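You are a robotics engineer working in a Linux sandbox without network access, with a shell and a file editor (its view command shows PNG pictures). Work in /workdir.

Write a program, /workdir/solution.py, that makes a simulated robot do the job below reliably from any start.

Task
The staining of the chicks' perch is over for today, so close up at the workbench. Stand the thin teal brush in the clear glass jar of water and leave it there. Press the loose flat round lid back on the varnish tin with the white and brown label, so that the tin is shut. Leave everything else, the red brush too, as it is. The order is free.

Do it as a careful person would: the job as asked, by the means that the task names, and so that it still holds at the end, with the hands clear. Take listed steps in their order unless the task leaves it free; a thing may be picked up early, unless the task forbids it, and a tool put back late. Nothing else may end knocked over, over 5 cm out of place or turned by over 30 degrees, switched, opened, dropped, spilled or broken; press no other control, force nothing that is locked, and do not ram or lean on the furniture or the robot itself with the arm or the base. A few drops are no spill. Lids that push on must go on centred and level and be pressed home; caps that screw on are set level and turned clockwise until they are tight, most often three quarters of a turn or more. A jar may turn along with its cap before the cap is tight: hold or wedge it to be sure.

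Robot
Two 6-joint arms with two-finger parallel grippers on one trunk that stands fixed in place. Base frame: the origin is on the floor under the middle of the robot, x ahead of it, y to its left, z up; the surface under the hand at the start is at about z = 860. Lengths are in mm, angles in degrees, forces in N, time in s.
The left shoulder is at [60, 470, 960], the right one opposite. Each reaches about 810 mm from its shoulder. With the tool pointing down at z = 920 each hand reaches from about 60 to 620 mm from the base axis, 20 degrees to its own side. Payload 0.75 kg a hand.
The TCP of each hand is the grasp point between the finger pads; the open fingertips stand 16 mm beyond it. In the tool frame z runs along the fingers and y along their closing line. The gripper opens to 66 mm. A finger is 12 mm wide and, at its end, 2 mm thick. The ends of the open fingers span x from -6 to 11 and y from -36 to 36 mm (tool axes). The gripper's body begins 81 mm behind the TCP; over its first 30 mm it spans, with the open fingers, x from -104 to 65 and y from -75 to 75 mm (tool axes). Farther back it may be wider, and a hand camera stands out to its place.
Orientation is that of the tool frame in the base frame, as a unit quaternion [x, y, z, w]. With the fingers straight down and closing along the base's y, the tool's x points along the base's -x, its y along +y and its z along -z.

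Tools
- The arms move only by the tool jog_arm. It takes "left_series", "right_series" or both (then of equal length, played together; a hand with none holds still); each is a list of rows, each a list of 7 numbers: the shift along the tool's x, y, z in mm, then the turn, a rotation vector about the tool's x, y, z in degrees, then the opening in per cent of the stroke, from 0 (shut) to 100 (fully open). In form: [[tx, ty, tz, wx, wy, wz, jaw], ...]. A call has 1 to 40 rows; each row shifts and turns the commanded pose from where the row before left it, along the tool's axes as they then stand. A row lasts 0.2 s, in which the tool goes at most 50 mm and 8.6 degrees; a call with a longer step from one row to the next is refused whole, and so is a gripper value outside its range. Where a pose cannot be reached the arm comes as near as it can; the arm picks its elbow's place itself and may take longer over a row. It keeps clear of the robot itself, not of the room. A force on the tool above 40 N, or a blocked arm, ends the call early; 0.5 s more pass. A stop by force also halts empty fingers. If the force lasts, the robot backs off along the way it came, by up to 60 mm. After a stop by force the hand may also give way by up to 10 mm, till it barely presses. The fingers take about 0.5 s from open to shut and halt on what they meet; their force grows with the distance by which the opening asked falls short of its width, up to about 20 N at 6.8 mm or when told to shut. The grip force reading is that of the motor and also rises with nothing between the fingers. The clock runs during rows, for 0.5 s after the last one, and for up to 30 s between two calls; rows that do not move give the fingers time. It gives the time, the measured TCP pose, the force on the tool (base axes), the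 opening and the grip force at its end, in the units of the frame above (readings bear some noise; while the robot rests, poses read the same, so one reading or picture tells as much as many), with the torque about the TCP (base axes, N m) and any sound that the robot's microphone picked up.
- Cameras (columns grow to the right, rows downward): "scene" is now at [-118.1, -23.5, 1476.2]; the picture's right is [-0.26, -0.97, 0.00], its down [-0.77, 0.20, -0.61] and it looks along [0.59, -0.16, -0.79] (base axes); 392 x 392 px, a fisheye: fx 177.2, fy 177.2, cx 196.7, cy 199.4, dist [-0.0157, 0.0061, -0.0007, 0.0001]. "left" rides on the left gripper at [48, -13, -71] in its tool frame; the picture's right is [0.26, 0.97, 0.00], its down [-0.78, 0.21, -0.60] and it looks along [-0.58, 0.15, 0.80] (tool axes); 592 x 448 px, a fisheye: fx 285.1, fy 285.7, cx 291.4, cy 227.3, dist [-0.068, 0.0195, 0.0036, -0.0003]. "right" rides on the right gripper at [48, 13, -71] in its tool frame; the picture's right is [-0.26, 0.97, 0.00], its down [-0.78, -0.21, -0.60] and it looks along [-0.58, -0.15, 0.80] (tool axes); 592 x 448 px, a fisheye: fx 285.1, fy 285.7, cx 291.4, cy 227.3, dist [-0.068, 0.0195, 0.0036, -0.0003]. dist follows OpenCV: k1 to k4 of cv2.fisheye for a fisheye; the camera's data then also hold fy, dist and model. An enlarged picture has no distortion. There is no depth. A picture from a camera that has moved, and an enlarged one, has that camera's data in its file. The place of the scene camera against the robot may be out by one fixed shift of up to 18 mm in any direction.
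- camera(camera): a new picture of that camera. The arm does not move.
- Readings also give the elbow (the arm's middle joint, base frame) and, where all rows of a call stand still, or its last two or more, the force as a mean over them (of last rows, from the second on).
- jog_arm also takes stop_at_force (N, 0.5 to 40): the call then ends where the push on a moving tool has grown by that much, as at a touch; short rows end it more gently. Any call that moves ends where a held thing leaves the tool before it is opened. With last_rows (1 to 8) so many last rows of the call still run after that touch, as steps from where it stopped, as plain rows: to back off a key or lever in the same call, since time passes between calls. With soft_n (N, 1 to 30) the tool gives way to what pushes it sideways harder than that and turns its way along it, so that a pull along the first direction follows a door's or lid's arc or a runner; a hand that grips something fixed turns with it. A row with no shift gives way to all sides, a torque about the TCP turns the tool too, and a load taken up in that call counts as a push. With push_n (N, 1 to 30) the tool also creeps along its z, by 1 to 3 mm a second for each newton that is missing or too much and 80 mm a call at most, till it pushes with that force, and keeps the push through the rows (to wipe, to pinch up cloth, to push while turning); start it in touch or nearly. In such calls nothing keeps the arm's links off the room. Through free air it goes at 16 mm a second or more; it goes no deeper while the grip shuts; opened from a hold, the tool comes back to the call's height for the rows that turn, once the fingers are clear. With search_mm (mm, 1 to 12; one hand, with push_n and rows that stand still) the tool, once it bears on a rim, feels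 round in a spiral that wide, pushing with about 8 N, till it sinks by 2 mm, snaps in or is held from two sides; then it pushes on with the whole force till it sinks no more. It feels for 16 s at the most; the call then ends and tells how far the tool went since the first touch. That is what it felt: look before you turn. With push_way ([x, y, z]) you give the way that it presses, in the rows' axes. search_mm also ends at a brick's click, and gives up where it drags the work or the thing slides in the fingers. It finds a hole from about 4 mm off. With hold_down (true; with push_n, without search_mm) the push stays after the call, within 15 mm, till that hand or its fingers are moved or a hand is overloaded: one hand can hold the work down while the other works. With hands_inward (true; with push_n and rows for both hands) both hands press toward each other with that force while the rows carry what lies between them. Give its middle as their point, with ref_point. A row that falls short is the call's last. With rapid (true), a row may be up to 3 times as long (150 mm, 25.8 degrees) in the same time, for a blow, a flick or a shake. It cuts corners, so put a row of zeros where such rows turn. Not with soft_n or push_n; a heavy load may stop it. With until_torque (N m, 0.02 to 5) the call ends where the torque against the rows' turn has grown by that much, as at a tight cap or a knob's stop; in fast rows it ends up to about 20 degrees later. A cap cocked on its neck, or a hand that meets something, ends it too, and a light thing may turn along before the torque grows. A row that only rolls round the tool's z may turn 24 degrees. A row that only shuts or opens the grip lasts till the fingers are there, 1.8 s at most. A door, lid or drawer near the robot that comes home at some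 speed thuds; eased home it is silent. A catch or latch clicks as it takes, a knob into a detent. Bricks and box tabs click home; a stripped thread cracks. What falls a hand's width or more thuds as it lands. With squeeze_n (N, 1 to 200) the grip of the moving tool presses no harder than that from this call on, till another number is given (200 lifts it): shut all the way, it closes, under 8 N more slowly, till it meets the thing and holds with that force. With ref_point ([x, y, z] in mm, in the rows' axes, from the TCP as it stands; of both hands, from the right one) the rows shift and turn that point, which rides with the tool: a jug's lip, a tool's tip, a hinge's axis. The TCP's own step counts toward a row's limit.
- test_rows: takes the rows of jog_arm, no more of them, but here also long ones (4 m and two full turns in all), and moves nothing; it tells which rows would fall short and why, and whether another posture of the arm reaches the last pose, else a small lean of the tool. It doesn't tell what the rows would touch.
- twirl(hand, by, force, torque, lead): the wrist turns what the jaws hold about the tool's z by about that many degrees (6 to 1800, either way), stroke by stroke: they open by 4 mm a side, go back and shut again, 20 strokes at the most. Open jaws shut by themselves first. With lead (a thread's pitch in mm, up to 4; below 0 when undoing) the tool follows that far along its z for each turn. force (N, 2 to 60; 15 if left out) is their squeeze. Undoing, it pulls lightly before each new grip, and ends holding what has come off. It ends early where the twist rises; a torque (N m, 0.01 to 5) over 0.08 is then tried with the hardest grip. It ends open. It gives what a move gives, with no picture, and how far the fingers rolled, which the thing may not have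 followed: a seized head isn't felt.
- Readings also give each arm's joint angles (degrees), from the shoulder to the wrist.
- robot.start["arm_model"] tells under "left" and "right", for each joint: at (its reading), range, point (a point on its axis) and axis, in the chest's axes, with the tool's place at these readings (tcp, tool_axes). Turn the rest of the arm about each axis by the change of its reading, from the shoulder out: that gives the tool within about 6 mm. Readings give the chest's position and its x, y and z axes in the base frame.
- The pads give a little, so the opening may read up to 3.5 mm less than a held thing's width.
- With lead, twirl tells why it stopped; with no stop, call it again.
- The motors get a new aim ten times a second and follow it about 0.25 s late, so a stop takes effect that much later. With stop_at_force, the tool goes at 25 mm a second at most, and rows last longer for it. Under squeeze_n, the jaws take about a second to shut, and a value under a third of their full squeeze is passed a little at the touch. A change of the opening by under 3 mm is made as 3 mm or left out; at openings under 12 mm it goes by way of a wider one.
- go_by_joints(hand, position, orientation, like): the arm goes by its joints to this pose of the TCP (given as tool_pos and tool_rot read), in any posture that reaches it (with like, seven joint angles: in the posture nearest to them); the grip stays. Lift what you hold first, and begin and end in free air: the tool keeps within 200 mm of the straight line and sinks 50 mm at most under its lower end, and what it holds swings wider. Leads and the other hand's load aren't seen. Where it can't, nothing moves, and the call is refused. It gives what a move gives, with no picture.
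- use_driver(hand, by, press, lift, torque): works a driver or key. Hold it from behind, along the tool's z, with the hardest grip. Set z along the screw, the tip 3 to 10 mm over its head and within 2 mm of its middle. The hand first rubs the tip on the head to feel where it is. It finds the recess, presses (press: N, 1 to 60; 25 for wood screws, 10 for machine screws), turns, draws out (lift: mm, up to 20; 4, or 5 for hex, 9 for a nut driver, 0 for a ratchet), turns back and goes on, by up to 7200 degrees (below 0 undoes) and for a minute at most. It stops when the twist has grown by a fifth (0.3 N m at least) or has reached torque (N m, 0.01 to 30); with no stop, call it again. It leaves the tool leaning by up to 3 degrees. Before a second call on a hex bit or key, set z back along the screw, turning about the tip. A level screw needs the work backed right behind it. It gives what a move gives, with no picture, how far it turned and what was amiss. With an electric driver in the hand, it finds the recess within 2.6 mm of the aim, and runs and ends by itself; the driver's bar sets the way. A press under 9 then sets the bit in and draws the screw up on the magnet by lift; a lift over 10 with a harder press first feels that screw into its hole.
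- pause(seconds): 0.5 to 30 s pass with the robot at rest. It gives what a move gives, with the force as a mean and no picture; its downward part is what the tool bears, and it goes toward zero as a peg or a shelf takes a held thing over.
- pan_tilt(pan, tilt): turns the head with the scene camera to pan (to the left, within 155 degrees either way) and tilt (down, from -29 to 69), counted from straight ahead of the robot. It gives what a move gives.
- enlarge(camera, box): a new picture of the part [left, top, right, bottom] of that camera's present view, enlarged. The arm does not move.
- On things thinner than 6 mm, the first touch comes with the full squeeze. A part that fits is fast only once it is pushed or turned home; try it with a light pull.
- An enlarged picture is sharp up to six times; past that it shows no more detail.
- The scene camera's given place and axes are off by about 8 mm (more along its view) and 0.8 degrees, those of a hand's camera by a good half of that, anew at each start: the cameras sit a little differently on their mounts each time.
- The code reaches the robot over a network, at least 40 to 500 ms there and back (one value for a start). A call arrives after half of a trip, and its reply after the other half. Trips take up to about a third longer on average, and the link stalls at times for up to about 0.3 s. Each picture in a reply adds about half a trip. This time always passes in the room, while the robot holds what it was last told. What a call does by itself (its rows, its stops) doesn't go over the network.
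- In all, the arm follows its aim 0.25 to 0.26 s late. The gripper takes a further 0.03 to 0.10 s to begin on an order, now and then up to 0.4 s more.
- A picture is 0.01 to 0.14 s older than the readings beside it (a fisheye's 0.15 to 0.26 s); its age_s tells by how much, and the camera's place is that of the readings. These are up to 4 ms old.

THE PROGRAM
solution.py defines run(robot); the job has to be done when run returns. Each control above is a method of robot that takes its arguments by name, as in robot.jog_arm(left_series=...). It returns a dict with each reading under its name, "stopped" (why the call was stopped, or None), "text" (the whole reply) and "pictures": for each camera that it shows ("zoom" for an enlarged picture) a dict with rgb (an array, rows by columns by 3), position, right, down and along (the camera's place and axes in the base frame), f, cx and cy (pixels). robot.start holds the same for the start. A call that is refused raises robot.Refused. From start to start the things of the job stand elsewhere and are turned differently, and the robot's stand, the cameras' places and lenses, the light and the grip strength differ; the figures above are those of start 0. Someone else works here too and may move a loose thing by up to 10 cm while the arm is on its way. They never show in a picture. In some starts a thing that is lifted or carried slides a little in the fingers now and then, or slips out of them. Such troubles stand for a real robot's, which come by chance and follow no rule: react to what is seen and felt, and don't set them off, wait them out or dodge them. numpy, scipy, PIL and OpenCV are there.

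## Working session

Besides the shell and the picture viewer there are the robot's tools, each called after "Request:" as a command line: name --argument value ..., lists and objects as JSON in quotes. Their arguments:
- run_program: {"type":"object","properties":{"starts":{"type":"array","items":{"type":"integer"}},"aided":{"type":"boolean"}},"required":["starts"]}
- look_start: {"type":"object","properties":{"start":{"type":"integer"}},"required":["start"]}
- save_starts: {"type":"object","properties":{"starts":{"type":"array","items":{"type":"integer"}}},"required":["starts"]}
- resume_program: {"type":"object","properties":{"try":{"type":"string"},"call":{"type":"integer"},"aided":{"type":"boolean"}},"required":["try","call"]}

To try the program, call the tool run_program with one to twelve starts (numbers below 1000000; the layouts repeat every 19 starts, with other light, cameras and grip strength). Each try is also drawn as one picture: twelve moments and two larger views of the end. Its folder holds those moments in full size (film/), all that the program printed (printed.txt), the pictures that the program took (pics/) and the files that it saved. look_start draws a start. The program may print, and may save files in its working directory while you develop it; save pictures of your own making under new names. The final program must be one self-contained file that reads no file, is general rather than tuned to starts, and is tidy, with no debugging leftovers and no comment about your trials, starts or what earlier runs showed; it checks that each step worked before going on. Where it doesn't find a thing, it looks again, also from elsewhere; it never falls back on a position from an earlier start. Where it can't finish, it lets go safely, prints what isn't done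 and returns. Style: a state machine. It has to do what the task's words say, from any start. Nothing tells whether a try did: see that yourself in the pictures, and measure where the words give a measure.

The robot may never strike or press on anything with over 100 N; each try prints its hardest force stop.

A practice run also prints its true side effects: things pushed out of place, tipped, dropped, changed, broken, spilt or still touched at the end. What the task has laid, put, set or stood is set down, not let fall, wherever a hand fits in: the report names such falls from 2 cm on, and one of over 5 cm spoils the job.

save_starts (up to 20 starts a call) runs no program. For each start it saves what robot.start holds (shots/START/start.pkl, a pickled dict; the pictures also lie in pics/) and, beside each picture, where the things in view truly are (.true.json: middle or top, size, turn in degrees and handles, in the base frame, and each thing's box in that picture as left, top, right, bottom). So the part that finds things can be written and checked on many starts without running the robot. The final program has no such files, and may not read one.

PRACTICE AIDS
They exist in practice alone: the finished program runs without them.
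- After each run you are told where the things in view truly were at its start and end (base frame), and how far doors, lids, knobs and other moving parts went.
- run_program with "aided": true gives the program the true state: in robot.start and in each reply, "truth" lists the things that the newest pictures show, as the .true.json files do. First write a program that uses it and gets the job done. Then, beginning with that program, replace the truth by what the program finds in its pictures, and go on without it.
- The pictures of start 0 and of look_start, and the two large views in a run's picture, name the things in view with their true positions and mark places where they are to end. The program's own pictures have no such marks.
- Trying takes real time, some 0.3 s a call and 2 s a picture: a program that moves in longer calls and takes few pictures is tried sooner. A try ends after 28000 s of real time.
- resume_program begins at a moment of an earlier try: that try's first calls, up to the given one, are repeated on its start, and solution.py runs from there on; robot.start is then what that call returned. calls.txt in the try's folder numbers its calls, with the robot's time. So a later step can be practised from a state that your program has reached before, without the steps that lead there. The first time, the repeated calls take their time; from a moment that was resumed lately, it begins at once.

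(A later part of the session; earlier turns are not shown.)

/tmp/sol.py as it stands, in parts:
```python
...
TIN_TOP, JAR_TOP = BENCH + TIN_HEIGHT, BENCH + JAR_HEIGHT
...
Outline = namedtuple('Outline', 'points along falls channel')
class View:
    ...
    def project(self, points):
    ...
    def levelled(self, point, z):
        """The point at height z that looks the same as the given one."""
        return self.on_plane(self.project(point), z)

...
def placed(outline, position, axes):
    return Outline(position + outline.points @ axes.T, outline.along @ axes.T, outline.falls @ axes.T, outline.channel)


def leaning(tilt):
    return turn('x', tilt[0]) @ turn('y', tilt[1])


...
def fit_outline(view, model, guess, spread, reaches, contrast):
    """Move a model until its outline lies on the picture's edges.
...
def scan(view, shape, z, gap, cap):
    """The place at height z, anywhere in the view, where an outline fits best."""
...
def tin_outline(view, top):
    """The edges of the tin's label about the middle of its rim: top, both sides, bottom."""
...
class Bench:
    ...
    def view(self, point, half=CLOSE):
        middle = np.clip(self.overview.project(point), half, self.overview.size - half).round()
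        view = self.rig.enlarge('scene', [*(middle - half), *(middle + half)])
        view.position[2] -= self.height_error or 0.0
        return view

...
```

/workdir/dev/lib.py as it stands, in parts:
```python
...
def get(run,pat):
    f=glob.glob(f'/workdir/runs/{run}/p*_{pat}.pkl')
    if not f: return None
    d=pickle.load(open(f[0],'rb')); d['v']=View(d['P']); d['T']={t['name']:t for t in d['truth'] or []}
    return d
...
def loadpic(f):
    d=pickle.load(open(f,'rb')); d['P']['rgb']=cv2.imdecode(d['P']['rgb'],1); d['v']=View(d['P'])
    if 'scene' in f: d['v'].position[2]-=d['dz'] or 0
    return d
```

```bash
cd /workdir && cat src/f_plan.py src/g_job.py
```

```text
# ---------------------------------------------------------------- choosing how to hold the hand

Plan = namedtuple('Plan', 'arm poses')

GRIPS_FROM_END = (38.0, 48.0, 58.0)         # where the brush's handle may be taken
BRUSH_OPENING, LID_OPENING = 26.0, 40.0
BRUSH_LEAN = 8.0                            # away from the hand, so that it comes to rest on the far rim
TIP_OVER_JAR = JAR_TOP + 35
FINGER_SPOT = 27.0                          # from the lid's middle to where it is pressed, beside the wet dab
LID_FROM_EDGE = 19.0                        # from the bench's edge to the middle of the lid that is to be pinched
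PINCH_DIP, LAYING_DIP = 30.0, 4.0
LAYING_OFFSET = 27.0                        # the lid is laid this far short, so that the lower finger clears the tin


def best_plan(options, purpose):
    """The cheapest of (cost, room, arm, poses) that its arm can follow; a lack of room adds to the cost."""
    for _, room, arm, poses in sorted(options, key=lambda option: option[0] + 4 * max(0.0, 15 - option[1])):
        poses = [Pose(position + arm.offset, axes) for position, axes in poses]
        if room > 3 and arm.posture(poses) is not None:
            return Plan(arm, poses)
    raise Setback(f'there is no room or reach to {purpose}')


def touching(point, axes):
    """The pose in which the ends of the shut fingers just touch a level surface at this point."""
    position = point - axes @ FINGERTIP
    return Pose(position + 6 * abs(axes[2, 0]) * UP, axes)


def plan_grasp(bench):
    """Poses to look at the brush, to grip it with the bristles toward the tool's x, and to lift it."""
    brush, walls, options = bench['brush'], bench.walls('jar', 'tin'), []
    for from_end, tilt, cant, skew in product(GRIPS_FROM_END, range(-30, 31, 10), (0, -8, 8), (0, -10, 10)):
        axes = tool_axes(heading(brush[0] - brush[1]) + skew, 90 + tilt) @ turn('x', cant)
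        grip = touching(at_height(brush[0] + from_end * unit(brush[1] - brush[0]), BENCH), axes)
        poses = [Pose(grip.position + axes @ [70, 0, -95], axes), grip, Pose(grip.position + 50 * UP, axes)]
        room = min(clearance(poses[0], STROKE, walls) - 10, clearance(grip, BRUSH_OPENING, walls))
        cost = 0.7 * from_end + tilt ** 2 / 10 + 3 * abs(cant) + 2 * abs(skew)
        options += [(cost + 0.2 * distance(arm.shoulder, bench['jar']), room, arm, poses) for arm in bench.arms]
    return best_plan(options, 'take the brush')


def plan_standing(bench, arm):
    """Poses with the held brush's tip over the jar and on its floor, and for drawing back."""
    jar, (end, tip), options = bench['jar'], arm.load, []
    way, walls = unit(tip - end), bench.walls('jar', 'tin')
    for swing, lean in product(range(-135, 136, 15), (BRUSH_LEAN, 0.0)):
        bearing = bench.bearing(jar) + swing
        axes = tool_axes(bearing, lean + np.degrees(np.arcsin(way[2])))
        aim = jar - lean * spokes(bearing)
        poses = [Pose(at_height(aim, z) - axes @ tip, axes) for z in (TIP_OVER_JAR, BENCH + JAR_FLOOR)]
        poses.append(Pose(poses[1].position - 45 * spokes(bearing) + 25 * UP, axes))
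        handle = poses[0].position + axes @ (end + (HANDLE_LENGTH - 40) * way)
        sight = min(clearance(poses[0], 10, bench.sight_line(point)) for point in (handle, jar))
        cost = 0.3 * abs(swing + 80 * arm.side) + 4 * (BRUSH_LEAN - lean) + 4 * max(0.0, 25 - sight)
        options.append((cost, clearance(poses[1], BRUSH_OPENING, walls), arm, poses))
    return best_plan(options, 'stand the brush in the jar')


def plan_slide(bench, lid, goal, walls):
    """Poses to look at the lid, to touch it beside the dab, and to have slid it to the goal."""
    options = []
    for arm, side, lean, swing in product(bench.arms, (-70, 70), range(-8, 41, 8), range(-90, 91, 15)):
        spot = FINGER_SPOT * spokes(bench.bearing(goal) + side) + (LID_HEIGHT - DAB_HEIGHT) * UP
        outward = turn_by(lean * spokes(heading(lid - arm.shoulder) - 90))
        axes = outward @ tool_axes(bench.bearing(goal) + swing, 90)
        poses = [touching(place + spot, axes) for place in (lid - 70 * axes[:, 2], lid, goal)]
        room = min(clearance(poses[0], STROKE, walls) - 10, clearance(poses[1], 0, walls),
                   clearance(poses[2], 0, walls))
        hidden = max(0.0, DAB_RADIUS - clearance(poses[2], 0, bench.sight_line(goal)))
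        cost = 1.5 * abs(lean) + 0.1 * abs(swing) + 5 * hidden + 0.1 * distance(arm.shoulder, lid + spot)
        options.append((cost, room, arm, poses))
    return best_plan(options, 'slide the lid')


def pinch_poses(lid, axes):
    """Poses to look at the overhanging lid, before it, around its edge, and with it lifted."""
    inward = unit(flat(axes[:, 2]))
    return [Pose(lid - back * inward + rise * UP, axes) for back, rise in ((95, 55), (80, 12), (47, 5), (47, 80))]


def plan_pinch(bench):
    lid, walls, options = at_height(bench['lid'], BENCH + DAB_HEIGHT), bench.walls('jar', 'tin'), []
    for arm, bearing in product(bench.arms, (0, -15, 15)):
        poses = pinch_poses(lid, tool_axes(bearing, PINCH_DIP, -90 * arm.side))
        room = min(clearance(pose, LID_OPENING, walls) for pose in poses)
        options.append((2 * abs(bearing) + 0.2 * distance(arm.shoulder, lid), room, arm, poses))
    return best_plan(options, 'pinch the lid')


def laying_place(tin, axes):
    """Where the middle of the held lid is to be when the fingers open."""
    return at_height(tin, TIN_TOP + DAB_HEIGHT + 3) - LAYING_OFFSET * unit(flat(axes[:, 2]))


def plan_laying(bench, arm):
    """Poses with the held lid over the tin and on it, and for drawing back; the hand stays beside the view."""
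    tin, walls, options = bench['tin'], bench.walls('jar'), []
    for bearing in range(-90, 91, 10):
        axes = tool_axes(bearing, LAYING_DIP, -90 * arm.side)
        place = laying_place(tin, axes)
        down = place - axes @ middle_of(arm.load)
        poses = [Pose(position, axes) for position in (down + 40 * UP, down, down - 50 * spokes(bearing))]
        room = min(clearance(pose, LID_OPENING, walls) for pose in poses)
        options.append((abs(bearing - bench.bearing(tin) + 40 * arm.side), room, arm, poses))
    return best_plan(options, 'lay the lid on the tin')


# ---------------------------------------------------------------- the state machine

class State(Enum):
    """Each state is named after the method that carries it out and returns the next one."""
    SURVEY = 'survey'
    SLIDE_LID_OUT = 'slide_lid_out'
    PINCH_LID = 'pinch_lid'
    LAY_LID = 'lay_lid'
    PRESS_LID = 'press_lid'
    TAKE_BRUSH = 'take_brush'
    STAND_BRUSH = 'stand_brush'
    RECOVER = 'recover'
    DONE = 'done'


MOST_TRIES, MOST_SETBACKS = 7, 14
TOUCHING_FORCE, SLIDING_FORCE, PRESSING_FORCES = 3.0, 4.0, (14.0, 27.0)


class Job:
    def __init__(self, robot):
        self.rig = Rig(robot)
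        self.arms = [Arm(self.rig, 'left'), Arm(self.rig, 'right')]
        self.bench = Bench(self.rig, self.arms)
        self.tries = Counter()
        self.taken = None                   # the arm that holds a thing, and the poses that would put it back
        self.snapped = self.tin_shut = self.brush_standing = False

    def run(self):
        state = State.SURVEY
        while state is not State.DONE:
            self.tries[state] += 1
            try:
                if self.spent(state) and state not in (State.SURVEY, State.RECOVER):
                    raise Setback('tried too often')
                state = getattr(self, state.value)()
            except Setback as setback:
                print(f'{state.value}: {setback}')
                state = State.RECOVER
        if not self.tin_shut:
            print('Not done: the lid is not pressed home on the varnish tin.')
        if not self.brush_standing:
            print('Not done: the teal brush does not stand in the jar.')
        if self.tin_shut and self.brush_standing:
            print('Done: the tin is shut and the teal brush stands in the jar.')

    def spent(self, *states):
        return any(self.tries[state] > MOST_TRIES for state in states)

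    def survey(self):
        """With the hands out of the way, see how things stand and what is to be done next."""
        bench = self.bench
        for arm in self.arms:
            arm.park()
        bench.gauge_camera()
        tin, jar, lid = (bench.locate(name) for name in ('tin', 'jar', 'lid'))
        self.tin_shut = tin and lid and self.snapped and self.lid_on_tin(8)
        self.brush_standing = jar and brush_in_jar(bench.view(bench['jar'] + 50 * UP, MEDIUM), bench['jar'])
        lid_steps = (State.SLIDE_LID_OUT, State.PINCH_LID, State.LAY_LID, State.PRESS_LID)
        if tin and lid and not self.tin_shut and not self.spent(*lid_steps):
            return State.PRESS_LID if self.lid_on_tin(TIN_RADIUS) else State.SLIDE_LID_OUT
        if jar and not self.brush_standing and not self.spent(State.TAKE_BRUSH, State.STAND_BRUSH):
            return State.TAKE_BRUSH if bench.locate('brush') else State.DONE
        return State.DONE

    def lid_on_tin(self, within):
        lid = self.bench['lid']
        return lid[2] > TIN_TOP - 30 and np.linalg.norm(flat(lid - self.bench['tin'])) < within

    def begin(self, plan):
        """Clear the other arm away and take the open hand to the plan's first pose."""
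        for arm in self.arms:
            if arm is not plan.arm:
                arm.park()
        plan.arm.open(STROKE)
        plan.arm.travel(plan.poses)
        plan.arm.jog()
        return plan

    # ------------------------------------------------------------ the lid

    def see_lid(self, surface, view=None):
        """Where the scene camera sees the lid, which lies on a surface of this height."""
        view = view or self.bench.view(self.bench['lid'])
        lid = find_lid(view, surface)
        if lid is None or abs(lid[2] - surface) > 50:
            raise Setback('the lid is not where it should be')
        self.bench.things['lid'] = view.levelled(lid, surface + DAB_HEIGHT)
        return self.bench['lid']

    def fix_lid(self, arm, surface):
        """Where the hand's camera sees the lid; this also ties the arm's readings to the scene camera."""
        lid = find_lid(arm.look(), surface)
        seen = self.see_lid(surface)
        if lid is None or distance(lid, seen) > 55:
            raise Setback('the hand does not see the lid')
        arm.offset = flat(lid - seen)
        return lid

    def touch_lid(self, surface, goal, *obstacles):
        """Set shut fingers on the lid so that they can slide it to the goal; None if things have been moved."""
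        bench = self.bench
        planned = bench['lid']
        plan = plan_slide(bench, planned, goal, bench.walls(*obstacles))
        arm, (_, (position, axes), _) = plan
        from_lid = position - arm.offset - planned
        self.begin(plan)
        if bench.moved('lid', 'tin', 'jar'):
            return None
        position = self.fix_lid(arm, surface) + from_lid
        arm.opening = 0.0
        arm.reach(Pose(position + 8 * UP, axes))
        if distance(self.see_lid(surface), planned) > 12:
            raise Setback('the lid has been moved')
        arm.press(SLIDING_FORCE, rest=8)
        return arm

    def slide_lid(self, arm, miss, within):
        """Draw the touched lid along until what miss() sees of the way left is short enough."""
        left = miss()
        finger = arm.pose.position - self.bench['lid']
        for _ in range(14):
            if np.linalg.norm(left) < within:
                return
            arm.press(SLIDING_FORCE, limited(0.8 * left, 35))
            left = miss()
            if distance(arm.pose.position - self.bench['lid'], finger) > 16:
                break
        raise Setback('the lid does not follow the fingers')

    def edge_place(self):
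        """The nearest place at the bench's edge to which the lid can be slid without meeting anything."""
        bench, lid = self.bench, self.see_lid(BENCH)
        edge = find_edge(bench.view(lid - 60 * AHEAD, WIDE), lid)
        if edge is None:
            raise Setback("the bench's edge is not to be seen")
        walls = flat(bench.walls('jar', 'tin'))
        for aside in sorted(range(-150, 151, 15), key=abs):
            place = np.array([edge + LID_FROM_EDGE, lid[1] + aside, lid[2]])
            gaps = [np.linalg.norm(walls - flat(point), axis=1).min() for point in np.linspace(lid, place, 12)]
            if min(gaps) > min(gaps[0] - 1, LID_RADIUS + 10) and gaps[-1] > LID_RADIUS + 20:
                return place
        raise Setback("the lid's way to the edge is blocked")

    def slide_lid_out(self):
        """Slide the lid until its near side overhangs the bench."""
        goal = self.edge_place()
        if distance(goal, self.bench['lid']) < 7:
            return State.PINCH_LID
        arm = self.touch_lid(BENCH, goal, 'jar', 'tin')
        if arm is None:
            return State.SLIDE_LID_OUT
        self.slide_lid(arm, lambda: (goal - self.see_lid(BENCH)) * [1, 0.5, 0], 3.0)
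        arm.jog(60 * UP, step=10)
        return State.PINCH_LID if abs(self.see_lid(BENCH)[0] - goal[0]) < 7 else State.SLIDE_LID_OUT

    def pinch_lid(self):
        """Take the overhanging edge of the lid between the fingers and lift it."""
        arm, poses = self.begin(plan_pinch(self.bench))
        axes = poses[0].axes
        if self.bench.moved('lid'):
            return State.SURVEY
        poses = pinch_poses(self.fix_lid(arm, BENCH), axes)
        arm.opening = LID_OPENING
        arm.reach(poses[1], within=3)
        planned = self.bench['lid']
        lid = self.fix_lid(arm, BENCH)
        if distance(self.bench['lid'], planned) > 6:
            raise Setback('the lid has been moved')
        _, before, around, lifted = pinch_poses(lid, axes)
        arm.reach(around, step=6)
        for arm.opening, rise in ((26.0, 11), (0.0, 8)):
            arm.jog(rise * UP, rest=3)
        self.taken = Plan(arm, [lifted, Pose(around.position + 12 * UP, axes), before])
        arm.load = [0, 0, LID_RADIUS] + LID_RADIUS * spokes(np.arange(0.0, 360.0, 45.0))[:, [0, 2, 1]]
        arm.check_hold()
        arm.reach(lifted, step=8, within=15)
        return State.LAY_LID

    def lay_lid(self):
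        """Carry the lid to the tin and lay it on the rim, a little short of the middle."""
        bench, arm = self.bench, self.taken.arm
        _, poses = plan_laying(bench, arm)
        axes, planned = poses[0].axes, bench['tin']
        arm.travel([Pose(poses[0].position + 70 * UP, axes), *poses])
        if bench.moved('tin', 'jar'):
            return State.LAY_LID
        arm.reach(poses[0], within=10)
        for height in (12, 0, 0, 0, 0):
            view = bench.view(at_height(bench['tin'], TIN_TOP - 20), CLOSE + 3)
            tin, lid = find_tin(view), find_lid(view, TIN_TOP + 20)
            bench.things['tin'] = bench['tin'] if tin is None else tin
            if lid is None:
                raise Setback('the lid is not seen in the hand')
            if distance(bench['tin'], planned) > 20:
                return State.LAY_LID
            miss = laying_place(bench['tin'], axes) - lid
            if np.linalg.norm(miss) < 3:
                break
            arm.reach(Pose(arm.pose.position + miss + height * UP, axes), step=5)
        arm.open(22.0)
        arm.jog(poses[2].position - poses[1].position, step=8)
        self.see_lid(TIN_TOP, bench.view(at_height(bench['tin'], TIN_TOP)))
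        return State.PRESS_LID

    def lid_to_tin(self):
        """The way from the middle of the lid that lies on the tin to the middle of the rim."""
        view = self.bench.view(self.bench['tin'] + 15 * UP)
        tin = find_tin(view)
        if tin is not None:
            self.bench.things['tin'] = tin
        return flat(self.bench['tin'] - self.see_lid(TIN_TOP, view))

    def press_lid(self):
        """Slide the lid to the middle of the rim and press it until it is heard to snap."""
        way = self.lid_to_tin()
        self.rig.heard = ''
        arm = self.touch_lid(TIN_TOP, self.bench['lid'] + way, 'jar')
        if arm is None:
            return State.SURVEY
        for aside in [np.zeros(3), *(2.5 * spokes(np.array([0.0, 180.0, 90.0, 270.0])))]:
            self.slide_lid(arm, lambda: (self.lid_to_tin() + aside) * ('snap' not in self.rig.heard), 1.5)
            for force in PRESSING_FORCES:
                arm.press(force, rest=8)
            self.snapped = 'snap' in self.rig.heard
            if self.snapped:
                break
            arm.press(SLIDING_FORCE, rest=8)
        arm.reach(Pose(arm.pose.position + 35 * UP, arm.pose.axes), step=6, within=10)
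        if not self.snapped:
            raise Setback('the lid has not snapped on')
        return State.SURVEY

    # ------------------------------------------------------------ the brush

    def take_brush(self):
        """Grip the brush near the end of its handle and lift it."""
        bench = self.bench
        arm, (_, (position, axes), _) = self.begin(plan_grasp(bench))
        from_end = position - arm.offset - bench['brush'][0]
        if bench.moved('brush', 'jar', 'tin'):
            return State.TAKE_BRUSH
        brush = find_brush(arm.look())
        if brush is None or distance(brush, bench['brush']) > 55:
            raise Setback('the hand does not see the brush')
        arm.offset = flat(middle_of(brush) - middle_of(bench['brush']))
        way = unit(brush[1] - brush[0])
        arm.opening = BRUSH_OPENING
        arm.reach(Pose(brush[0] + from_end + 22 * UP, axes), within=4)
        shifts = [end - brush[0] for handle in find_handles(arm.look()) for end in handle]
        shift = min(shifts, key=np.linalg.norm, default=np.inf)
        if np.linalg.norm(shift) > 30:
            raise Setback('the brush has been moved')
        brush += shift - (shift @ way) * way
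        grip = Pose(brush[0] + from_end, axes)
        arm.reach(Pose(grip.position + 2 * UP, axes), step=6, within=3, rounds=2)
        arm.press(TOUCHING_FORCE, rest=8)
        arm.opening = 0.0
        arm.jog(rest=4)
        lifted = Pose(grip.position + 50 * UP, axes)
        self.taken = Plan(arm, [lifted, Pose(grip.position + 3 * UP, axes), lifted])
        arm.load = (brush - arm.pose.position) @ axes * [1, 0, 1]
        arm.check_hold()
        arm.reach(lifted, step=8, within=15)
        return State.STAND_BRUSH

    def stand_brush(self):
        """Turn the bristles down, lower them to the jar's floor and let the handle lean on the rim."""
        bench, arm = self.bench, self.taken.arm
        _, (over, down, back) = plan_standing(bench, arm)
        aim = over.position + over.axes @ arm.load[1] - arm.offset - bench['jar']
        arm.travel([over, down, back])
        arm.reach(over, within=6)
        if bench.moved('jar', 'tin'):
            return State.STAND_BRUSH
        for _ in range(5):
            view = bench.view(at_height(bench['jar'], JAR_TOP + 40), MEDIUM)
            end, tip = arm.pose.position - arm.offset + arm.load @ arm.pose.axes.T
            way = unit(tip - end)
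            brush, jar = find_held_brush(view, end + HANDLE_LENGTH * way, way), find_jar(view)
            if brush is None:
                raise Setback('the brush is not seen in the hand')
            if (jar is None or distance(jar, bench['jar']) > 5) and bench.moved('jar'):
                return State.STAND_BRUSH
            if abs(np.cross(way, brush[1]) @ arm.pose.axes[:, 1]) > np.sin(np.radians(4)):
                seen = brush[0] - np.outer([BRUSH_LENGTH, 0], brush[1])
                arm.load = (seen + arm.offset - arm.pose.position) @ arm.pose.axes * [1, 0, 1]
                return State.STAND_BRUSH
            miss = bench['jar'] + aim - brush[0]
            if np.linalg.norm(flat(miss)) < 4:
                break
            arm.reach(Pose(arm.pose.position + miss, over.axes))
        else:
            raise Setback('the brush does not come over the jar')
        arm.reach(Pose(arm.pose.position + miss + down.position - over.position, over.axes), 8, 6, rounds=2)
        arm.open(BRUSH_OPENING)
        arm.jog(back.position - down.position, step=8)
        return State.SURVEY

    # ------------------------------------------------------------ after a setback

    def recover(self):
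        """Put back whatever is still held, and take the hands away."""
        for arm, step in product(self.arms, (self.put_back, self.draw_back, Arm.park)):
            try:
                step(arm)
            except Setback as setback:
                print(f'recover: {setback}')
        return State.SURVEY if self.tries[State.RECOVER] < MOST_SETBACKS else State.DONE

    def put_back(self, arm):
        arm.check_hold()
        if arm.load is not None:
            _, down, away = self.taken.poses
            arm.travel(self.taken.poses)
            arm.reach(down, step=6, within=4)
            arm.open(BRUSH_OPENING)
            arm.reach(away, step=8, within=10)

    @staticmethod
    def draw_back(arm):
        if arm.lowest(arm.joints) < TRAVEL_HEIGHT:
            arm.jog(-40 * arm.pose.axes[:, 2], step=8)


def run(robot):
    Job(robot).run()
```

```bash
cd /workdir && cat dev/harness.py && cat dev/x1.py && cat dev/lib.py && cat mk.sh ed.py res.py log.sh show.py && ls runs | tail -20
```

```text
# ======== dev harness
import pickle as _pk, inspect as _ins
np.set_printoptions(precision=1, suppress=True, linewidth=220)
_T = {}; _N = [0]; _K = {'teal brush': 'br', 'water jar': 'jar', 'wood varnish tin': 'tin', 'lid': 'lid'}
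def _f(v): return None if v is None else np.round(np.asarray(v, float), 1).tolist()
class _Spy:
    def __init__(s, r): s.r = r; s.start = r.start; s.Refused = r.Refused
    def __getattr__(s, tool):
        def call(**a):
            _N[0] += 1
            r = getattr(s.r, tool)(**a); ch = []
            t = r.get('truth') or []
            for th in (t.get('things', t) if isinstance(t, dict) else t):
                k = _K.get(th['name'])
                if k:
                    v = [int(c) for c in th['centre']] + [int(th['yaw']), int(th['tilt'])] + ([int(th['foot_top_z'][0])] if k in ('br', 'lid') else [])
                    if _T.get(k) != v: ch.append(f'{k}={v}')
                    _T[k] = v
            extra = [l for l in r['text'].split('\n') if not l.startswith(('left', 'right', 'chest', 'head ', 'clock'))]
            who = '<'.join(f.function for f in _ins.stack(0)[2:5])
            if tool in ('jog_arm', 'go_by_joints'):
                h = a.get('hand') or ('left' if 'left_series' in a else 'right')
                print(f'#{_N[0]} t{r["clock"]} {h[0]} {who}', a.get('push_n', ''), r[h + '_tool_pos'], 'F', r[h + '_ft_force'], 'w', r[h + '_width'], *ch, *extra)
            elif tool == 'enlarge':
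                P = dict(r['pictures']['zoom']); P['rgb'] = cv2.imencode('.png', np.asarray(P['rgb']))[1]
                _pk.dump(dict(P=P, last={k: v for k, v in r.items() if k not in ('pictures', 'truth')}, truth=r.get('truth'), who=who, T=dict(_T), dz=_J[0].bench.height_error), open(f'p{_N[0]:03d}_{a["camera"]}.pkl', 'wb'))
                print(f'#{_N[0]} pic {a["camera"]} {who}', *ch)
            return r
        return call
def _wrap(name):
    g = globals()[name]
    def w(*a, **k):
        r = g(*a, **k); print('     ', name, _f(r)); return r
    globals()[name] = w
    for k in FINDERS:
        if FINDERS[k] is g: FINDERS[k] = w
for _n in ('find_tin', 'find_jar', 'find_lid', 'find_brush', 'find_edge', 'find_held_brush', 'brush_in_jar', 'find_mount_error'): _wrap(_n)
_bp = best_plan
def best_plan(options, purpose):
    p = _bp(options, purpose)
    o = [o for o in options if o[2] is p.arm and np.allclose(o[3][0].axes, p.poses[0].axes) and np.allclose(o[3][0].position + p.arm.offset, p.poses[0].position)][0]
    print('  PLAN', purpose, p.arm.name, 'cost/room', _f(o[:2]), 'z', _f(p.poses[0].axes[:, 2] * 10), 'q', _f(p.arm.posture(p.poses)), 'off', _f(p.arm.offset)); return p
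def _st(n):
    g = getattr(Job, n)
    def w(self): print('STATE', n); return g(self)
    setattr(Job, n, w)
for _s in State:
    if _s is not State.DONE: _st(_s.value)
_J = []
def run(robot):
    _J.append(Job(_Spy(robot))); _J[0].run()
    print('END', {s.value: n for s, n in _J[0].tries.items() if n > 1}, _T)

def run(robot):
    J = Job(_Spy(robot)); _J.append(J); b = J.bench; arm = J.arms[1]
    J.rig.call('pause', seconds=0.5); arm.opening = 22.
    b.turn_head(0); arm.park(); b.gauge_camera(); b.locate('tin'); b.locate('lid')
    axes = tool_axes(-41, 90); off = np.array([3.4, -1.1, 0])
    way = J.lid_to_tin(); spot = 27 * spokes(heading(way) - 125)
    p = touching(b['lid'] + off + spot + 1.5 * UP, axes)
    arm.travel([Pose(p.position + 50 * UP, axes)]); arm.opening = 0.
    arm.reach(Pose(p.position + 8 * UP, axes)); arm.press(3, rest=8)
    for k in range(7):
        m = J.lid_to_tin(); print('MISS', m)
        if np.linalg.norm(m) < 1.3: break
        arm.press(3, limited(0.7 * m, 15))
    u = unit(way)
    arm.press(3, -5 * u); print('MISS', J.lid_to_tin())
    for f in (6, 9, 12, 16, 22):
        arm.press(f, rest=8); print('MISS', J.lid_to_tin())
    arm.reach(Pose(arm.pose.position + 20 * UP, axes), step=5); print('MISS', J.lid_to_tin())
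    arm.opening = 44.
    p = touching(b['lid'] + off + 1.5 * UP, axes); arm.reach(Pose(p.position + 8 * UP, axes))
    for f in (3, 6, 9, 12, 16, 22):
        arm.press(f, rest=8); print('MISS', J.lid_to_tin())
import glob,pickle,sys
src=''.join(open(f).read() for f in sorted(glob.glob('/workdir/src/*.py')))
open('/tmp/sol.py','w').write(src)
sys.path.insert(0,'/tmp')
from sol import *
np.set_printoptions(precision=1,suppress=True,linewidth=220)
def get(run,pat):
    f=glob.glob(f'/workdir/runs/{run}/p*_{pat}.pkl')
    if not f: return None
    d=pickle.load(open(f[0],'rb')); d['v']=View(d['P']); d['T']={t['name']:t for t in d['truth'] or []}
    return d
def pose(d,h): return np.array(d['last'][h+'_tool_pos']),Rotation.from_quat(d['last'][h+'_tool_rot']).as_matrix()
RUNS=['007_start0']+[f'012_start{k}' for k in list(range(1,11))+[15,17]]
import json
def truth(run):
    s=int(run.split('start')[1])%19; T={}
    for c in ('scene','left','right'):
        for t in json.load(open(f'/workdir/shots/{s}/pics/000_{c}.true.json'))['things']: T[t['name']]=t
    return T
def pic(run,n):
    f=glob.glob(f'/workdir/runs/{run}/p{n:03d}_*.pkl')[0]; return loadpic(f)
def loadpic(f):
    d=pickle.load(open(f,'rb')); d['P']['rgb']=cv2.imdecode(d['P']['rgb'],1); d['v']=View(d['P'])
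    if 'scene' in f: d['v'].position[2]-=d['dz'] or 0
    return d
#!/bin/sh
# mk.sh dev|final
cd /workdir; cat src/*.py > solution.py; [ "$1" = dev ] && cat dev/harness.py >> solution.py; python -c "import solution" && wc -l solution.py
def sub(f,a,b):
    p='/workdir/'+(f if '/' in f else [x for x in __import__('glob').glob('src/*.py') if x[4]==f][0]); s=open(p).read()
    assert s.count(a)==1,(s.count(a),a); open(p,'w').write(s.replace(a,b))
def between(f,a,b,new):
    p='/workdir/'+(f if '/' in f else [x for x in __import__('glob').glob('src/*.py') if x[4]==f][0]); s=open(p).read()
    assert s.count(a)==1,(s.count(a),a); i=s.index(a); j=s.index(b,i); open(p,'w').write(s[:i]+new+s[j:])
import sys,glob,re
for r in sorted(glob.glob(f'/workdir/runs/{sys.argv[1]}*'),key=lambda r:(r.split('_')[0],int(r.split('start')[1]))):
    L=open(r+'/printed.txt').read().splitlines(); s=int(r.split('start')[1])
    print(r.split('/')[-1],f'L{s%19}',[l.split()[:2] for l in L if re.match(r'#\d+ t',l)][-1:],*[l[:230] for l in L if not re.match(r'#| |STATE|\.|$',l)],sep='\n    ' if len(sys.argv)>2 else ' | ')
#!/bin/sh
# log.sh RUN FROM_PATTERN N
grep -v 'pic scene enlarge<view<[a-z_]*$' /workdir/runs/$1/printed.txt | grep -A$3 -m1 "$2" | cut -c1-${4:-170}
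"""show.py cols H run:n,n,n run:n ..."""
import sys,glob,pickle,cv2,numpy as np
cols,H=int(sys.argv[1]),int(sys.argv[2]); ims=[]
for a in sys.argv[3:]:
    r,ns=a.split(':')
    for n in ns.split(','):
        f=sorted(glob.glob(f'/workdir/runs/{r}/p{int(n):03d}_*.pkl'))[-1]; im=cv2.imdecode(pickle.load(open(f,'rb'))['P']['rgb'],1)[...,::-1]
        im=cv2.resize(im,(H,H),interpolation=cv2.INTER_AREA if H<len(im) else cv2.INTER_CUBIC); cv2.putText(im,f.split('/')[-2]+':'+n,(3,14),0,.45,(0,255,255),1); ims.append(im)
ims+=[ims[0]*0]*(-len(ims)%cols)
cv2.imwrite('/workdir/v/a.png',np.vstack([np.hstack(ims[k:k+cols]) for k in range(0,len(ims),cols)]))
008_start0
009_start0
010_start0
011_start0
012_start1
012_start10
012_start15
012_start17
012_start2
012_start3
012_start4
012_start5
012_start6
012_start7
012_start8
012_start9
013_start0
014_start0
015_start0
016_start0
```

```bash
cd /workdir && ls runs/016_start0 runs/015_start0 | head -80; cat runs/016_start0/printed.txt | cut -c1-200 | head -40
```

```text
runs/015_start0:
calls.txt
film
film.png
p002_left.pkl
p005_right.pkl
p009_scene.pkl
p010_scene.pkl
p011_scene.pkl
p012_scene.pkl
p013_scene.pkl
p014_scene.pkl
p015_scene.pkl
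p016_scene.pkl
p017_scene.pkl
p018_scene.pkl
p019_scene.pkl
p020_scene.pkl
p024_scene.pkl
p025_scene.pkl
p026_scene.pkl
p027_scene.pkl
p028_scene.pkl
p029_scene.pkl
p030_right.pkl
p031_scene.pkl
p034_scene.pkl
p036_scene.pkl
p038_scene.pkl
p040_scene.pkl
p042_scene.pkl
p044_scene.pkl
p051_scene.pkl
p052_right.pkl
p053_scene.pkl
p056_right.pkl
p057_scene.pkl
p067_scene.pkl
p068_scene.pkl
p070_scene.pkl
p072_scene.pkl
p074_scene.pkl
p077_scene.pkl
p078_scene.pkl
p084_scene.pkl
p085_scene.pkl
p086_scene.pkl
p087_right.pkl
p088_scene.pkl
p091_scene.pkl
p093_scene.pkl
p095_scene.pkl
p097_scene.pkl
p099_scene.pkl
p101_scene.pkl
p103_scene.pkl
p105_scene.pkl
p107_scene.pkl
p109_scene.pkl
p111_scene.pkl
p113_scene.pkl
p115_scene.pkl
p117_scene.pkl
p121_scene.pkl
p125_scene.pkl
p127_scene.pkl
p129_scene.pkl
p131_scene.pkl
p133_scene.pkl
p135_scene.pkl
p137_scene.pkl
p139_scene.pkl
p141_scene.pkl
p143_scene.pkl
p145_scene.pkl
p147_scene.pkl
p149_scene.pkl
p151_scene.pkl
p153_scene.pkl
p157_scene.pkl
#5 t73.4 r travel<park<run  [259.5, -333.3, 1119.1] F [-3.5, 7.6, -1.8] w 21.6
#6 t75.2 r travel<park<run  [283.8, -462.6, 1106.6] F [-4.8, -6.0, -9.4] w 21.6
#7 t76.9 r travel<park<run  [299.1, -470.2, 1155.7] F [-9.8, 0.3, -12.6] w 21.6
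#8 t78.6 r jog<open<park  [299.3, -470.5, 1156.1] F [-4.5, -1.4, -4.9] w 65.6
#9 t79.8 r jog<park<run  [299.4, -470.4, 1156.2] F [-4.8, -0.8, -3.7] w 65.6
#10 pic right enlarge<look<park
      find_mount_error [-0.1, 0.1, 2.0]
#11 pic scene enlarge<view<sweep
      find_tin None
#12 pic scene enlarge<view<sweep
      find_tin None
#13 pic scene enlarge<view<sweep
      find_tin None
#17 pic scene enlarge<view<sweep
      find_tin None
#18 pic scene enlarge<view<sweep
      find_tin None
#19 pic scene enlarge<view<sweep
      find_tin None
#23 pic scene enlarge<view<sweep
      find_tin None
#24 pic scene enlarge<view<sweep
      find_tin None
#25 pic scene enlarge<view<sweep
      find_tin None
#26 t91.2 l travel<other_views<search  [301.9, 329.4, 1116.9] F [7.0, -3.7, 9.0] w 66.0
#27 pic left enlarge<look<other_views
      find_mount_error [1.5, -3.3, 0.6]
#28 t93.1 l travel<other_views<search  [300.4, 91.2, 1114.2] F [-9.2, 18.8, -14.3] w 66.0
#29 pic left enlarge<look<other_views
#30 t95.2 l travel<park<other_views  [305.9, 469.8, 1155.2] F [12.2, -1.1, 8.9] w 66.0
      find_tin None
      find_tin None
#31 t97.0 r travel<other_views<search  [301.8, -329.2, 1115.6] F [7.9, 4.7, 10.5] w 65.6
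#32 pic right enlarge<look<other_views
#33 t98.7 r travel<other_views<search  [300.2, -90.9, 1113.4] F [-8.9, -19.3, -14.4] w 65.6
#34 pic right enlarge<look<other_views
#35 t100.8 r travel<park<other_views  [305.9, -469.3, 1155.5] F [11.8, 0.5, 8.8] w 65.6
      find_tin None
      find_tin None
```

```bash
cd /workdir && cat > dev/tin_eval.py <<'EOF'
import sys; sys.path.insert(0,'dev')
from lib import *
import sol, time
files=sorted(glob.glob('runs/015_start0/p*_scene.pkl'))+sorted(glob.glob('runs/016_start0/p*_scene.pkl'))
def variant(top_in_scan):
    def shape(view, top):
        o=tin_outline(view, top)
        return o if top_in_scan else Outline(*(a[24:] for a in o))
    def fit(view):
        x = np.r_[scan(view, shape, TIN_TOP, 3.0, 0.5), 0, 0]
        scale = view.focal[0] / np.linalg.norm(x[:3] - view.position)
        for reaches in ((4 * scale, 2 * scale), (3, 2)):
            outline = tin_outline(view, x[:3])
            x, held = fit_outline(view, lambda y: placed(outline, y[:3], leaning(y[3:])), x, np.array([20, 20, 20, 0.7, 0.7]), reaches, 0.12)
        return view.levelled(x[:3],TIN_TOP)[:2], x[2], held.reshape(4,-1).mean(1)*10
    return fit
for f in files:
    d=loadpic(f); v=d['v']; t=d['T'].get('tin') or [408,-257,918]
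    px=v.project(np.array(t[:3],float))
    if not (0.2<px[0]/v.size[0]<0.8 and 0.2<px[1]/v.size[1]<0.8): continue
    print(f[5:8],f[-14:-10],t[:2],d['T'].get('lid'),*variant(1)(v),'|',*variant(0)(v))
EOF
python dev/tin_eval.py | sed -E 's/([0-9]\.[0-9])[0-9]+/\1/g' | head -50
```

```text
015 p010 [408, -257] [290, -140, 862, -90, 0, 860] [ 403.4 -249.3] 976.3 [10.   9.6 10.   7.5] | [ 403.4 -249.3] 976.3 [10.   9.6 10.   7.5]
015 p011 [408, -257] [290, -140, 862, -90, 0, 860] [ 402.6 -249.2] 974.2 [10.   9.6 10.   9.6] | [ 402.6 -249.2] 974.2 [10.   9.6 10.   9.6]
015 p012 [408, -257] [290, -140, 862, -90, 0, 860] [ 402.9 -249. ] 973.6 [10.  10.  10.   9.6] | [ 402.9 -249. ] 973.6 [10.  10.  10.   9.6]
015 p013 [408, -257] [290, -140, 862, -90, 0, 860] [ 406.3 -250.7] 977.0 [10.  10.  10.   9.6] | [ 406.3 -250.7] 977.0 [10.  10.  10.   9.6]
015 p025 [408, -257] [290, -140, 862, -90, 0, 860] [ 383.1 -237.6] 973.5 [ 1.7  6.2 10.   0. ] | [ 360.7 -227.2] 949.5 [2.5 4.2 9.2 0. ]
015 p027 [408, -257] [290, -140, 862, -90, 0, 860] [ 364.5 -224.3] 990.6 [ 3.3  2.9 10.   0.4] | [ 728.8 -517.5] 978.6 [ 0.   0.8 10.   3.3]
015 p067 [408, -257] [391, -262, 1085, -81, 5, 1079] [ 405.9 -250.8] 977.5 [ 8.3 10.   7.1  9.6] | [ 405.9 -250.8] 977.5 [ 8.3 10.   7.1  9.6]
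015 p070 [408, -257] [392, -263, 1031, -80, 3, 1026] [ 407.5 -251.9] 984.3 [ 7.1 10.   4.6  9.2] | [ 407.5 -251.8] 983.8 [ 7.5 10.   4.6  9.2]
015 p072 [408, -257] [381, -262, 998, -80, 2, 993] [ 406.3 -251.6] 981.8 [6.7 9.6 0.8 9.2] | [ 406.3 -251.6] 981.8 [6.7 9.6 0.8 9.2]
015 p074 [408, -257] [379, -261, 983, -81, 3, 979] [ 406.1 -253.8] 995.1 [5.4 9.2 2.5 9.6] | [ 406.1 -251.4] 980.6 [5.  9.6 0.4 9.6]
015 p077 [408, -257] [379, -261, 979, -81, 0, 977] [ 406.2 -250.8] 977.7 [4.2 9.6 2.1 9.6] | [ 406.2 -250.8] 977.7 [4.2 9.6 2.1 9.6]
015 p078 [408, -257] [379, -261, 979, -81, 0, 977] [ 405.8 -251. ] 978.7 [4.2 9.6 2.1 9.6] | [ 405.8 -251. ] 978.7 [4.2 9.6 2.1 9.6]
015 p084 [408, -257] [379, -261, 979, -81, 0, 977] [ 406.2 -250.9] 977.9 [ 3.8 10.   2.1  9.6] | [ 406.2 -250.9] 977.9 [ 3.8 10.   2.1  9.6]
015 p085 [408, -257] [379, -261, 979, -81, 0, 977] [ 406.  -250.9] 978.1 [ 3.3 10.   2.1  9.2] | [ 376.1 -236.3] 945.9 [ 5.  10.   7.9  0. ]
015 p088 [408, -257] [379, -261, 979, -81, 0, 977] [ 406.1 -250.9] 977.9 [ 3.8 10.   2.1  9.6] | [ 406.1 -250.9] 977.9 [ 3.8 10.   2.1  9.6]
015 p091 [408, -257] [379, -261, 979, -81, 0, 977] [ 406.2 -250.9] 977.6 [ 3.8 10.   2.5  9.6] | [ 406.2 -250.9] 977.6 [ 3.8 10.   2.5  9.6]
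015 p093 [408, -257] [379, -261, 979, -81, 0, 977] [ 378.7 -238.5] 950.0 [ 5.  10.   7.5  0.4] | [ 374.9 -235.8] 943.8 [ 6.7 10.   8.3  0.4]
015 p095 [408, -257] [397, -257, 979, -80, 1, 976] [ 405.3 -250.9] 977.6 [ 8.8 10.   8.8  9.6] | [ 405.3 -250.9] 977.6 [ 8.8 10.   8.8  9.6]
015 p097 [409, -257] [404, -255, 979, -79, 1, 976] [ 407.4 -251.2] 977.4 [ 9.2 10.  10.   9.6] | [ 407.4 -251.2] 977.4 [ 9.2 10.  10.   9.6]
015 p099 [411, -258] [406, -256, 979, -77, 1, 975] [ 409.3 -251.4] 977.1 [ 8.8 10.  10.   9.6] | [ 409.3 -251.4] 977.1 [ 9.2 10.  10.   9.6]
015 p101 [414, -258] [408, -257, 979, -75, 1, 975] [ 412.  -252.3] 977.8 [ 9.2 10.  10.   9.2] | [ 412.  -252.3] 977.8 [ 9.2 10.  10.   9.2]
015 p103 [416, -260] [411, -258, 979, -73, 1, 975] [ 414.6 -253.3] 977.4 [ 9.2 10.  10.   9.6] | [ 414.6 -253.3] 977.4 [ 9.2 10.  10.   9.6]
015 p105 [419, -261] [414, -259, 979, -70, 2, 975] [ 417.3 -254.3] 977.2 [ 9.2 10.  10.   9.6] | [ 417.3 -254.3] 977.2 [ 9.2 10.  10.   9.6]
015 p107 [421, -262] [416, -260, 979, -68, 2, 975] [ 419.9 -255.5] 977.6 [ 9.2 10.  10.   9.6] | [ 419.9 -255.5] 977.6 [ 9.2 10.  10.   9.6]
015 p109 [424, -263] [419, -262, 979, -65, 2, 975] [ 422.7 -256.7] 977.7 [ 9.2 10.  10.   9.6] | [ 422.6 -256.7] 977.7 [ 9.2 10.  10.   9.6]
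015 p111 [427, -264] [422, -263, 979, -63, 2, 975] [ 425.  -257.8] 977.5 [ 9.2 10.  10.   9.6] | [ 425.  -257.8] 977.5 [ 9.2 10.  10.   9.6]
015 p113 [430, -265] [425, -264, 979, -61, 2, 975] [ 428.  -258.7] 977.8 [ 9.2 10.  10.   9.6] | [ 428.  -258.7] 977.8 [ 9.2 10.  10.   9.6]
015 p115 [432, -265] [428, -264, 979, -60, 2, 976] [ 430.2 -259.6] 977.5 [ 9.2 10.  10.   9.6] | [ 430.2 -259.6] 977.5 [ 9.2 10.  10.   9.6]
015 p117 [431, -265] [431, -265, 979, -60, 0, 977] [ 430.  -259.5] 977.5 [ 8.8 10.  10.   9.6] | [ 430.  -259.5] 977.5 [ 8.8 10.  10.   9.6]
015 p121 [432, -266] [435, -266, 979, -60, 0, 977] [ 429.9 -259.7] 977.2 [ 9.2 10.  10.   9.6] | [ 429.9 -259.7] 977.2 [ 9.2 10.  10.   9.6]
015 p125 [432, -266] [436, -266, 979, -59, 0, 977] [ 430.  -259.9] 977.1 [ 8.8 10.  10.   9.6] | [ 430.  -259.9] 977.1 [ 8.8 10.  10.   9.6]
015 p127 [432, -266] [434, -268, 979, -59, 0, 977] [ 430.  -259.9] 977.1 [ 9.2 10.  10.   9.6] | [ 430.  -259.9] 977.1 [ 9.2 10.  10.   9.6]
015 p129 [432, -266] [431, -269, 979, -59, 0, 977] [ 430. -260.] 977.1 [ 9.2 10.  10.   9.6] | [ 430. -260.] 977.1 [ 9.2 10.  10.   9.6]
015 p131 [432, -266] [431, -269, 979, -60, 0, 977] [ 429.9 -259.9] 977.2 [ 9.2 10.  10.   9.6] | [ 429.9 -259.9] 977.2 [ 9.2 10.  10.   9.6]
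015 p133 [432, -266] [431, -269, 979, -60, 0, 977] [ 429.9 -259.8] 977.1 [ 9.2 10.  10.   9.6] | [ 429.9 -259.8] 977.1 [ 9.2 10.  10.   9.6]
015 p135 [432, -266] [430, -269, 979, -60, 0, 977] [ 429.9 -259.9] 977.2 [ 9.2 10.  10.   9.6] | [ 429.9 -259.9] 977.2 [ 9.2 10.  10.   9.6]
015 p137 [432, -266] [430, -268, 979, -60, 0, 977] [ 429.9 -259.9] 977.5 [ 9.2 10.  10.   9.6] | [ 429.9 -259.9] 977.5 [ 9.2 10.  10.   9.6]
015 p139 [432, -266] [428, -266, 979, -60, 0, 977] [ 429.9 -259.8] 977.4 [ 9.2 10.  10.   9.6] | [ 429.9 -259.8] 977.4 [ 9.2 10.  10.   9.6]
015 p141 [432, -266] [426, -264, 979, -60, 1, 976] [ 429.8 -259.8] 977.2 [ 9.2 10.  10.   9.6] | [ 429.8 -259.8] 977.2 [ 9.2 10.  10.   9.6]
015 p143 [432, -266] [426, -264, 979, -60, 1, 976] [ 429.9 -259.8] 977.2 [ 9.2 10.  10.   9.6] | [ 429.9 -259.8] 977.2 [ 9.2 10.  10.   9.6]
015 p145 [432, -266] [426, -263, 979, -60, 1, 976] [ 429.9 -259.9] 977.4 [ 9.6 10.  10.  10. ] | [ 429.9 -259.9] 977.4 [ 9.6 10.  10.  10. ]
015 p147 [432, -266] [427, -263, 979, -59, 1, 976] [ 429.9 -259.8] 977.3 [ 9.2 10.  10.   9.6] | [ 429.9 -259.8] 977.3 [ 9.2 10.  10.   9.6]
015 p149 [432, -266] [427, -264, 979, -59, 1, 976] [ 429.9 -259.8] 977.3 [ 8.8 10.  10.   9.6] | [ 429.9 -259.8] 977.3 [ 8.8 10.  10.   9.6]
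015 p151 [432, -266] [428, -264, 979, -58, 1, 976] [ 433.9 -261.7] 979.1 [ 9.2 10.   9.6 10. ] | [ 430.1 -259.8] 977.4 [ 8.8 10.  10.   9.6]
015 p153 [432, -266] [429, -265, 979, -58, 2, 976] [ 431.5 -260.7] 978.6 [ 9.2 10.  10.  10. ] | [ 431.5 -260.7] 978.6 [ 9.2 10.  10.  10. ]
015 p157 [432, -267] [428, -266, 979, -56, 0, 977] [ 430.4 -260.6] 977.0 [ 8.8 10.  10.   9.6] | [ 430.4 -260.6] 977.0 [ 8.8 10.  10.   9.6]
015 p159 [432, -267] [428, -266, 979, -56, 0, 977] [ 430.7 -260.7] 976.8 [ 8.8 10.  10.   9.6] | [ 430.7 -260.7] 976.8 [ 8.8 10.  10.   9.6]
015 p161 [432, -267] [428, -266, 979, -56, 0, 977] [ 430.5 -260.7] 977.1 [ 8.8 10.  10.   9.6] | [ 430.5 -260.7] 977.1 [ 8.8 10.  10.   9.6]
015 p164 [432, -267] [428, -266, 979, -56, 0, 977] [ 430.7 -260.7] 977.0 [ 8.8 10.  10.   9.6] | [ 430.7 -260.7] 977.0 [ 8.8 10.  10.   9.6]
015 p165 [432, -267] [428, -266, 979, -56, 0, 977] [ 430.4 -260.6] 976.9 [ 9.2  9.6 10.   9.6] | [ 430.4 -260.6] 976.9 [ 9.2  9.6 10.   9.6]Traceback (most recent call last):
  File "/workdir/dev/tin_eval.py", line 21, in <module>
    print(f[5:8],f[-14:-10],t[:2],d['T'].get('lid'),*variant(1)(v),'|',*variant(0)(v))
    ~~~~~^^^^^^^^^^^^^^^^^^^^^^^^^^^^^^^^^^^^^^^^^^^^^^^^^^^^^^^^^^^^^^^^^^^^^^^^^^^^^
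BrokenPipeError: [Errno 32] Broken pipe
```

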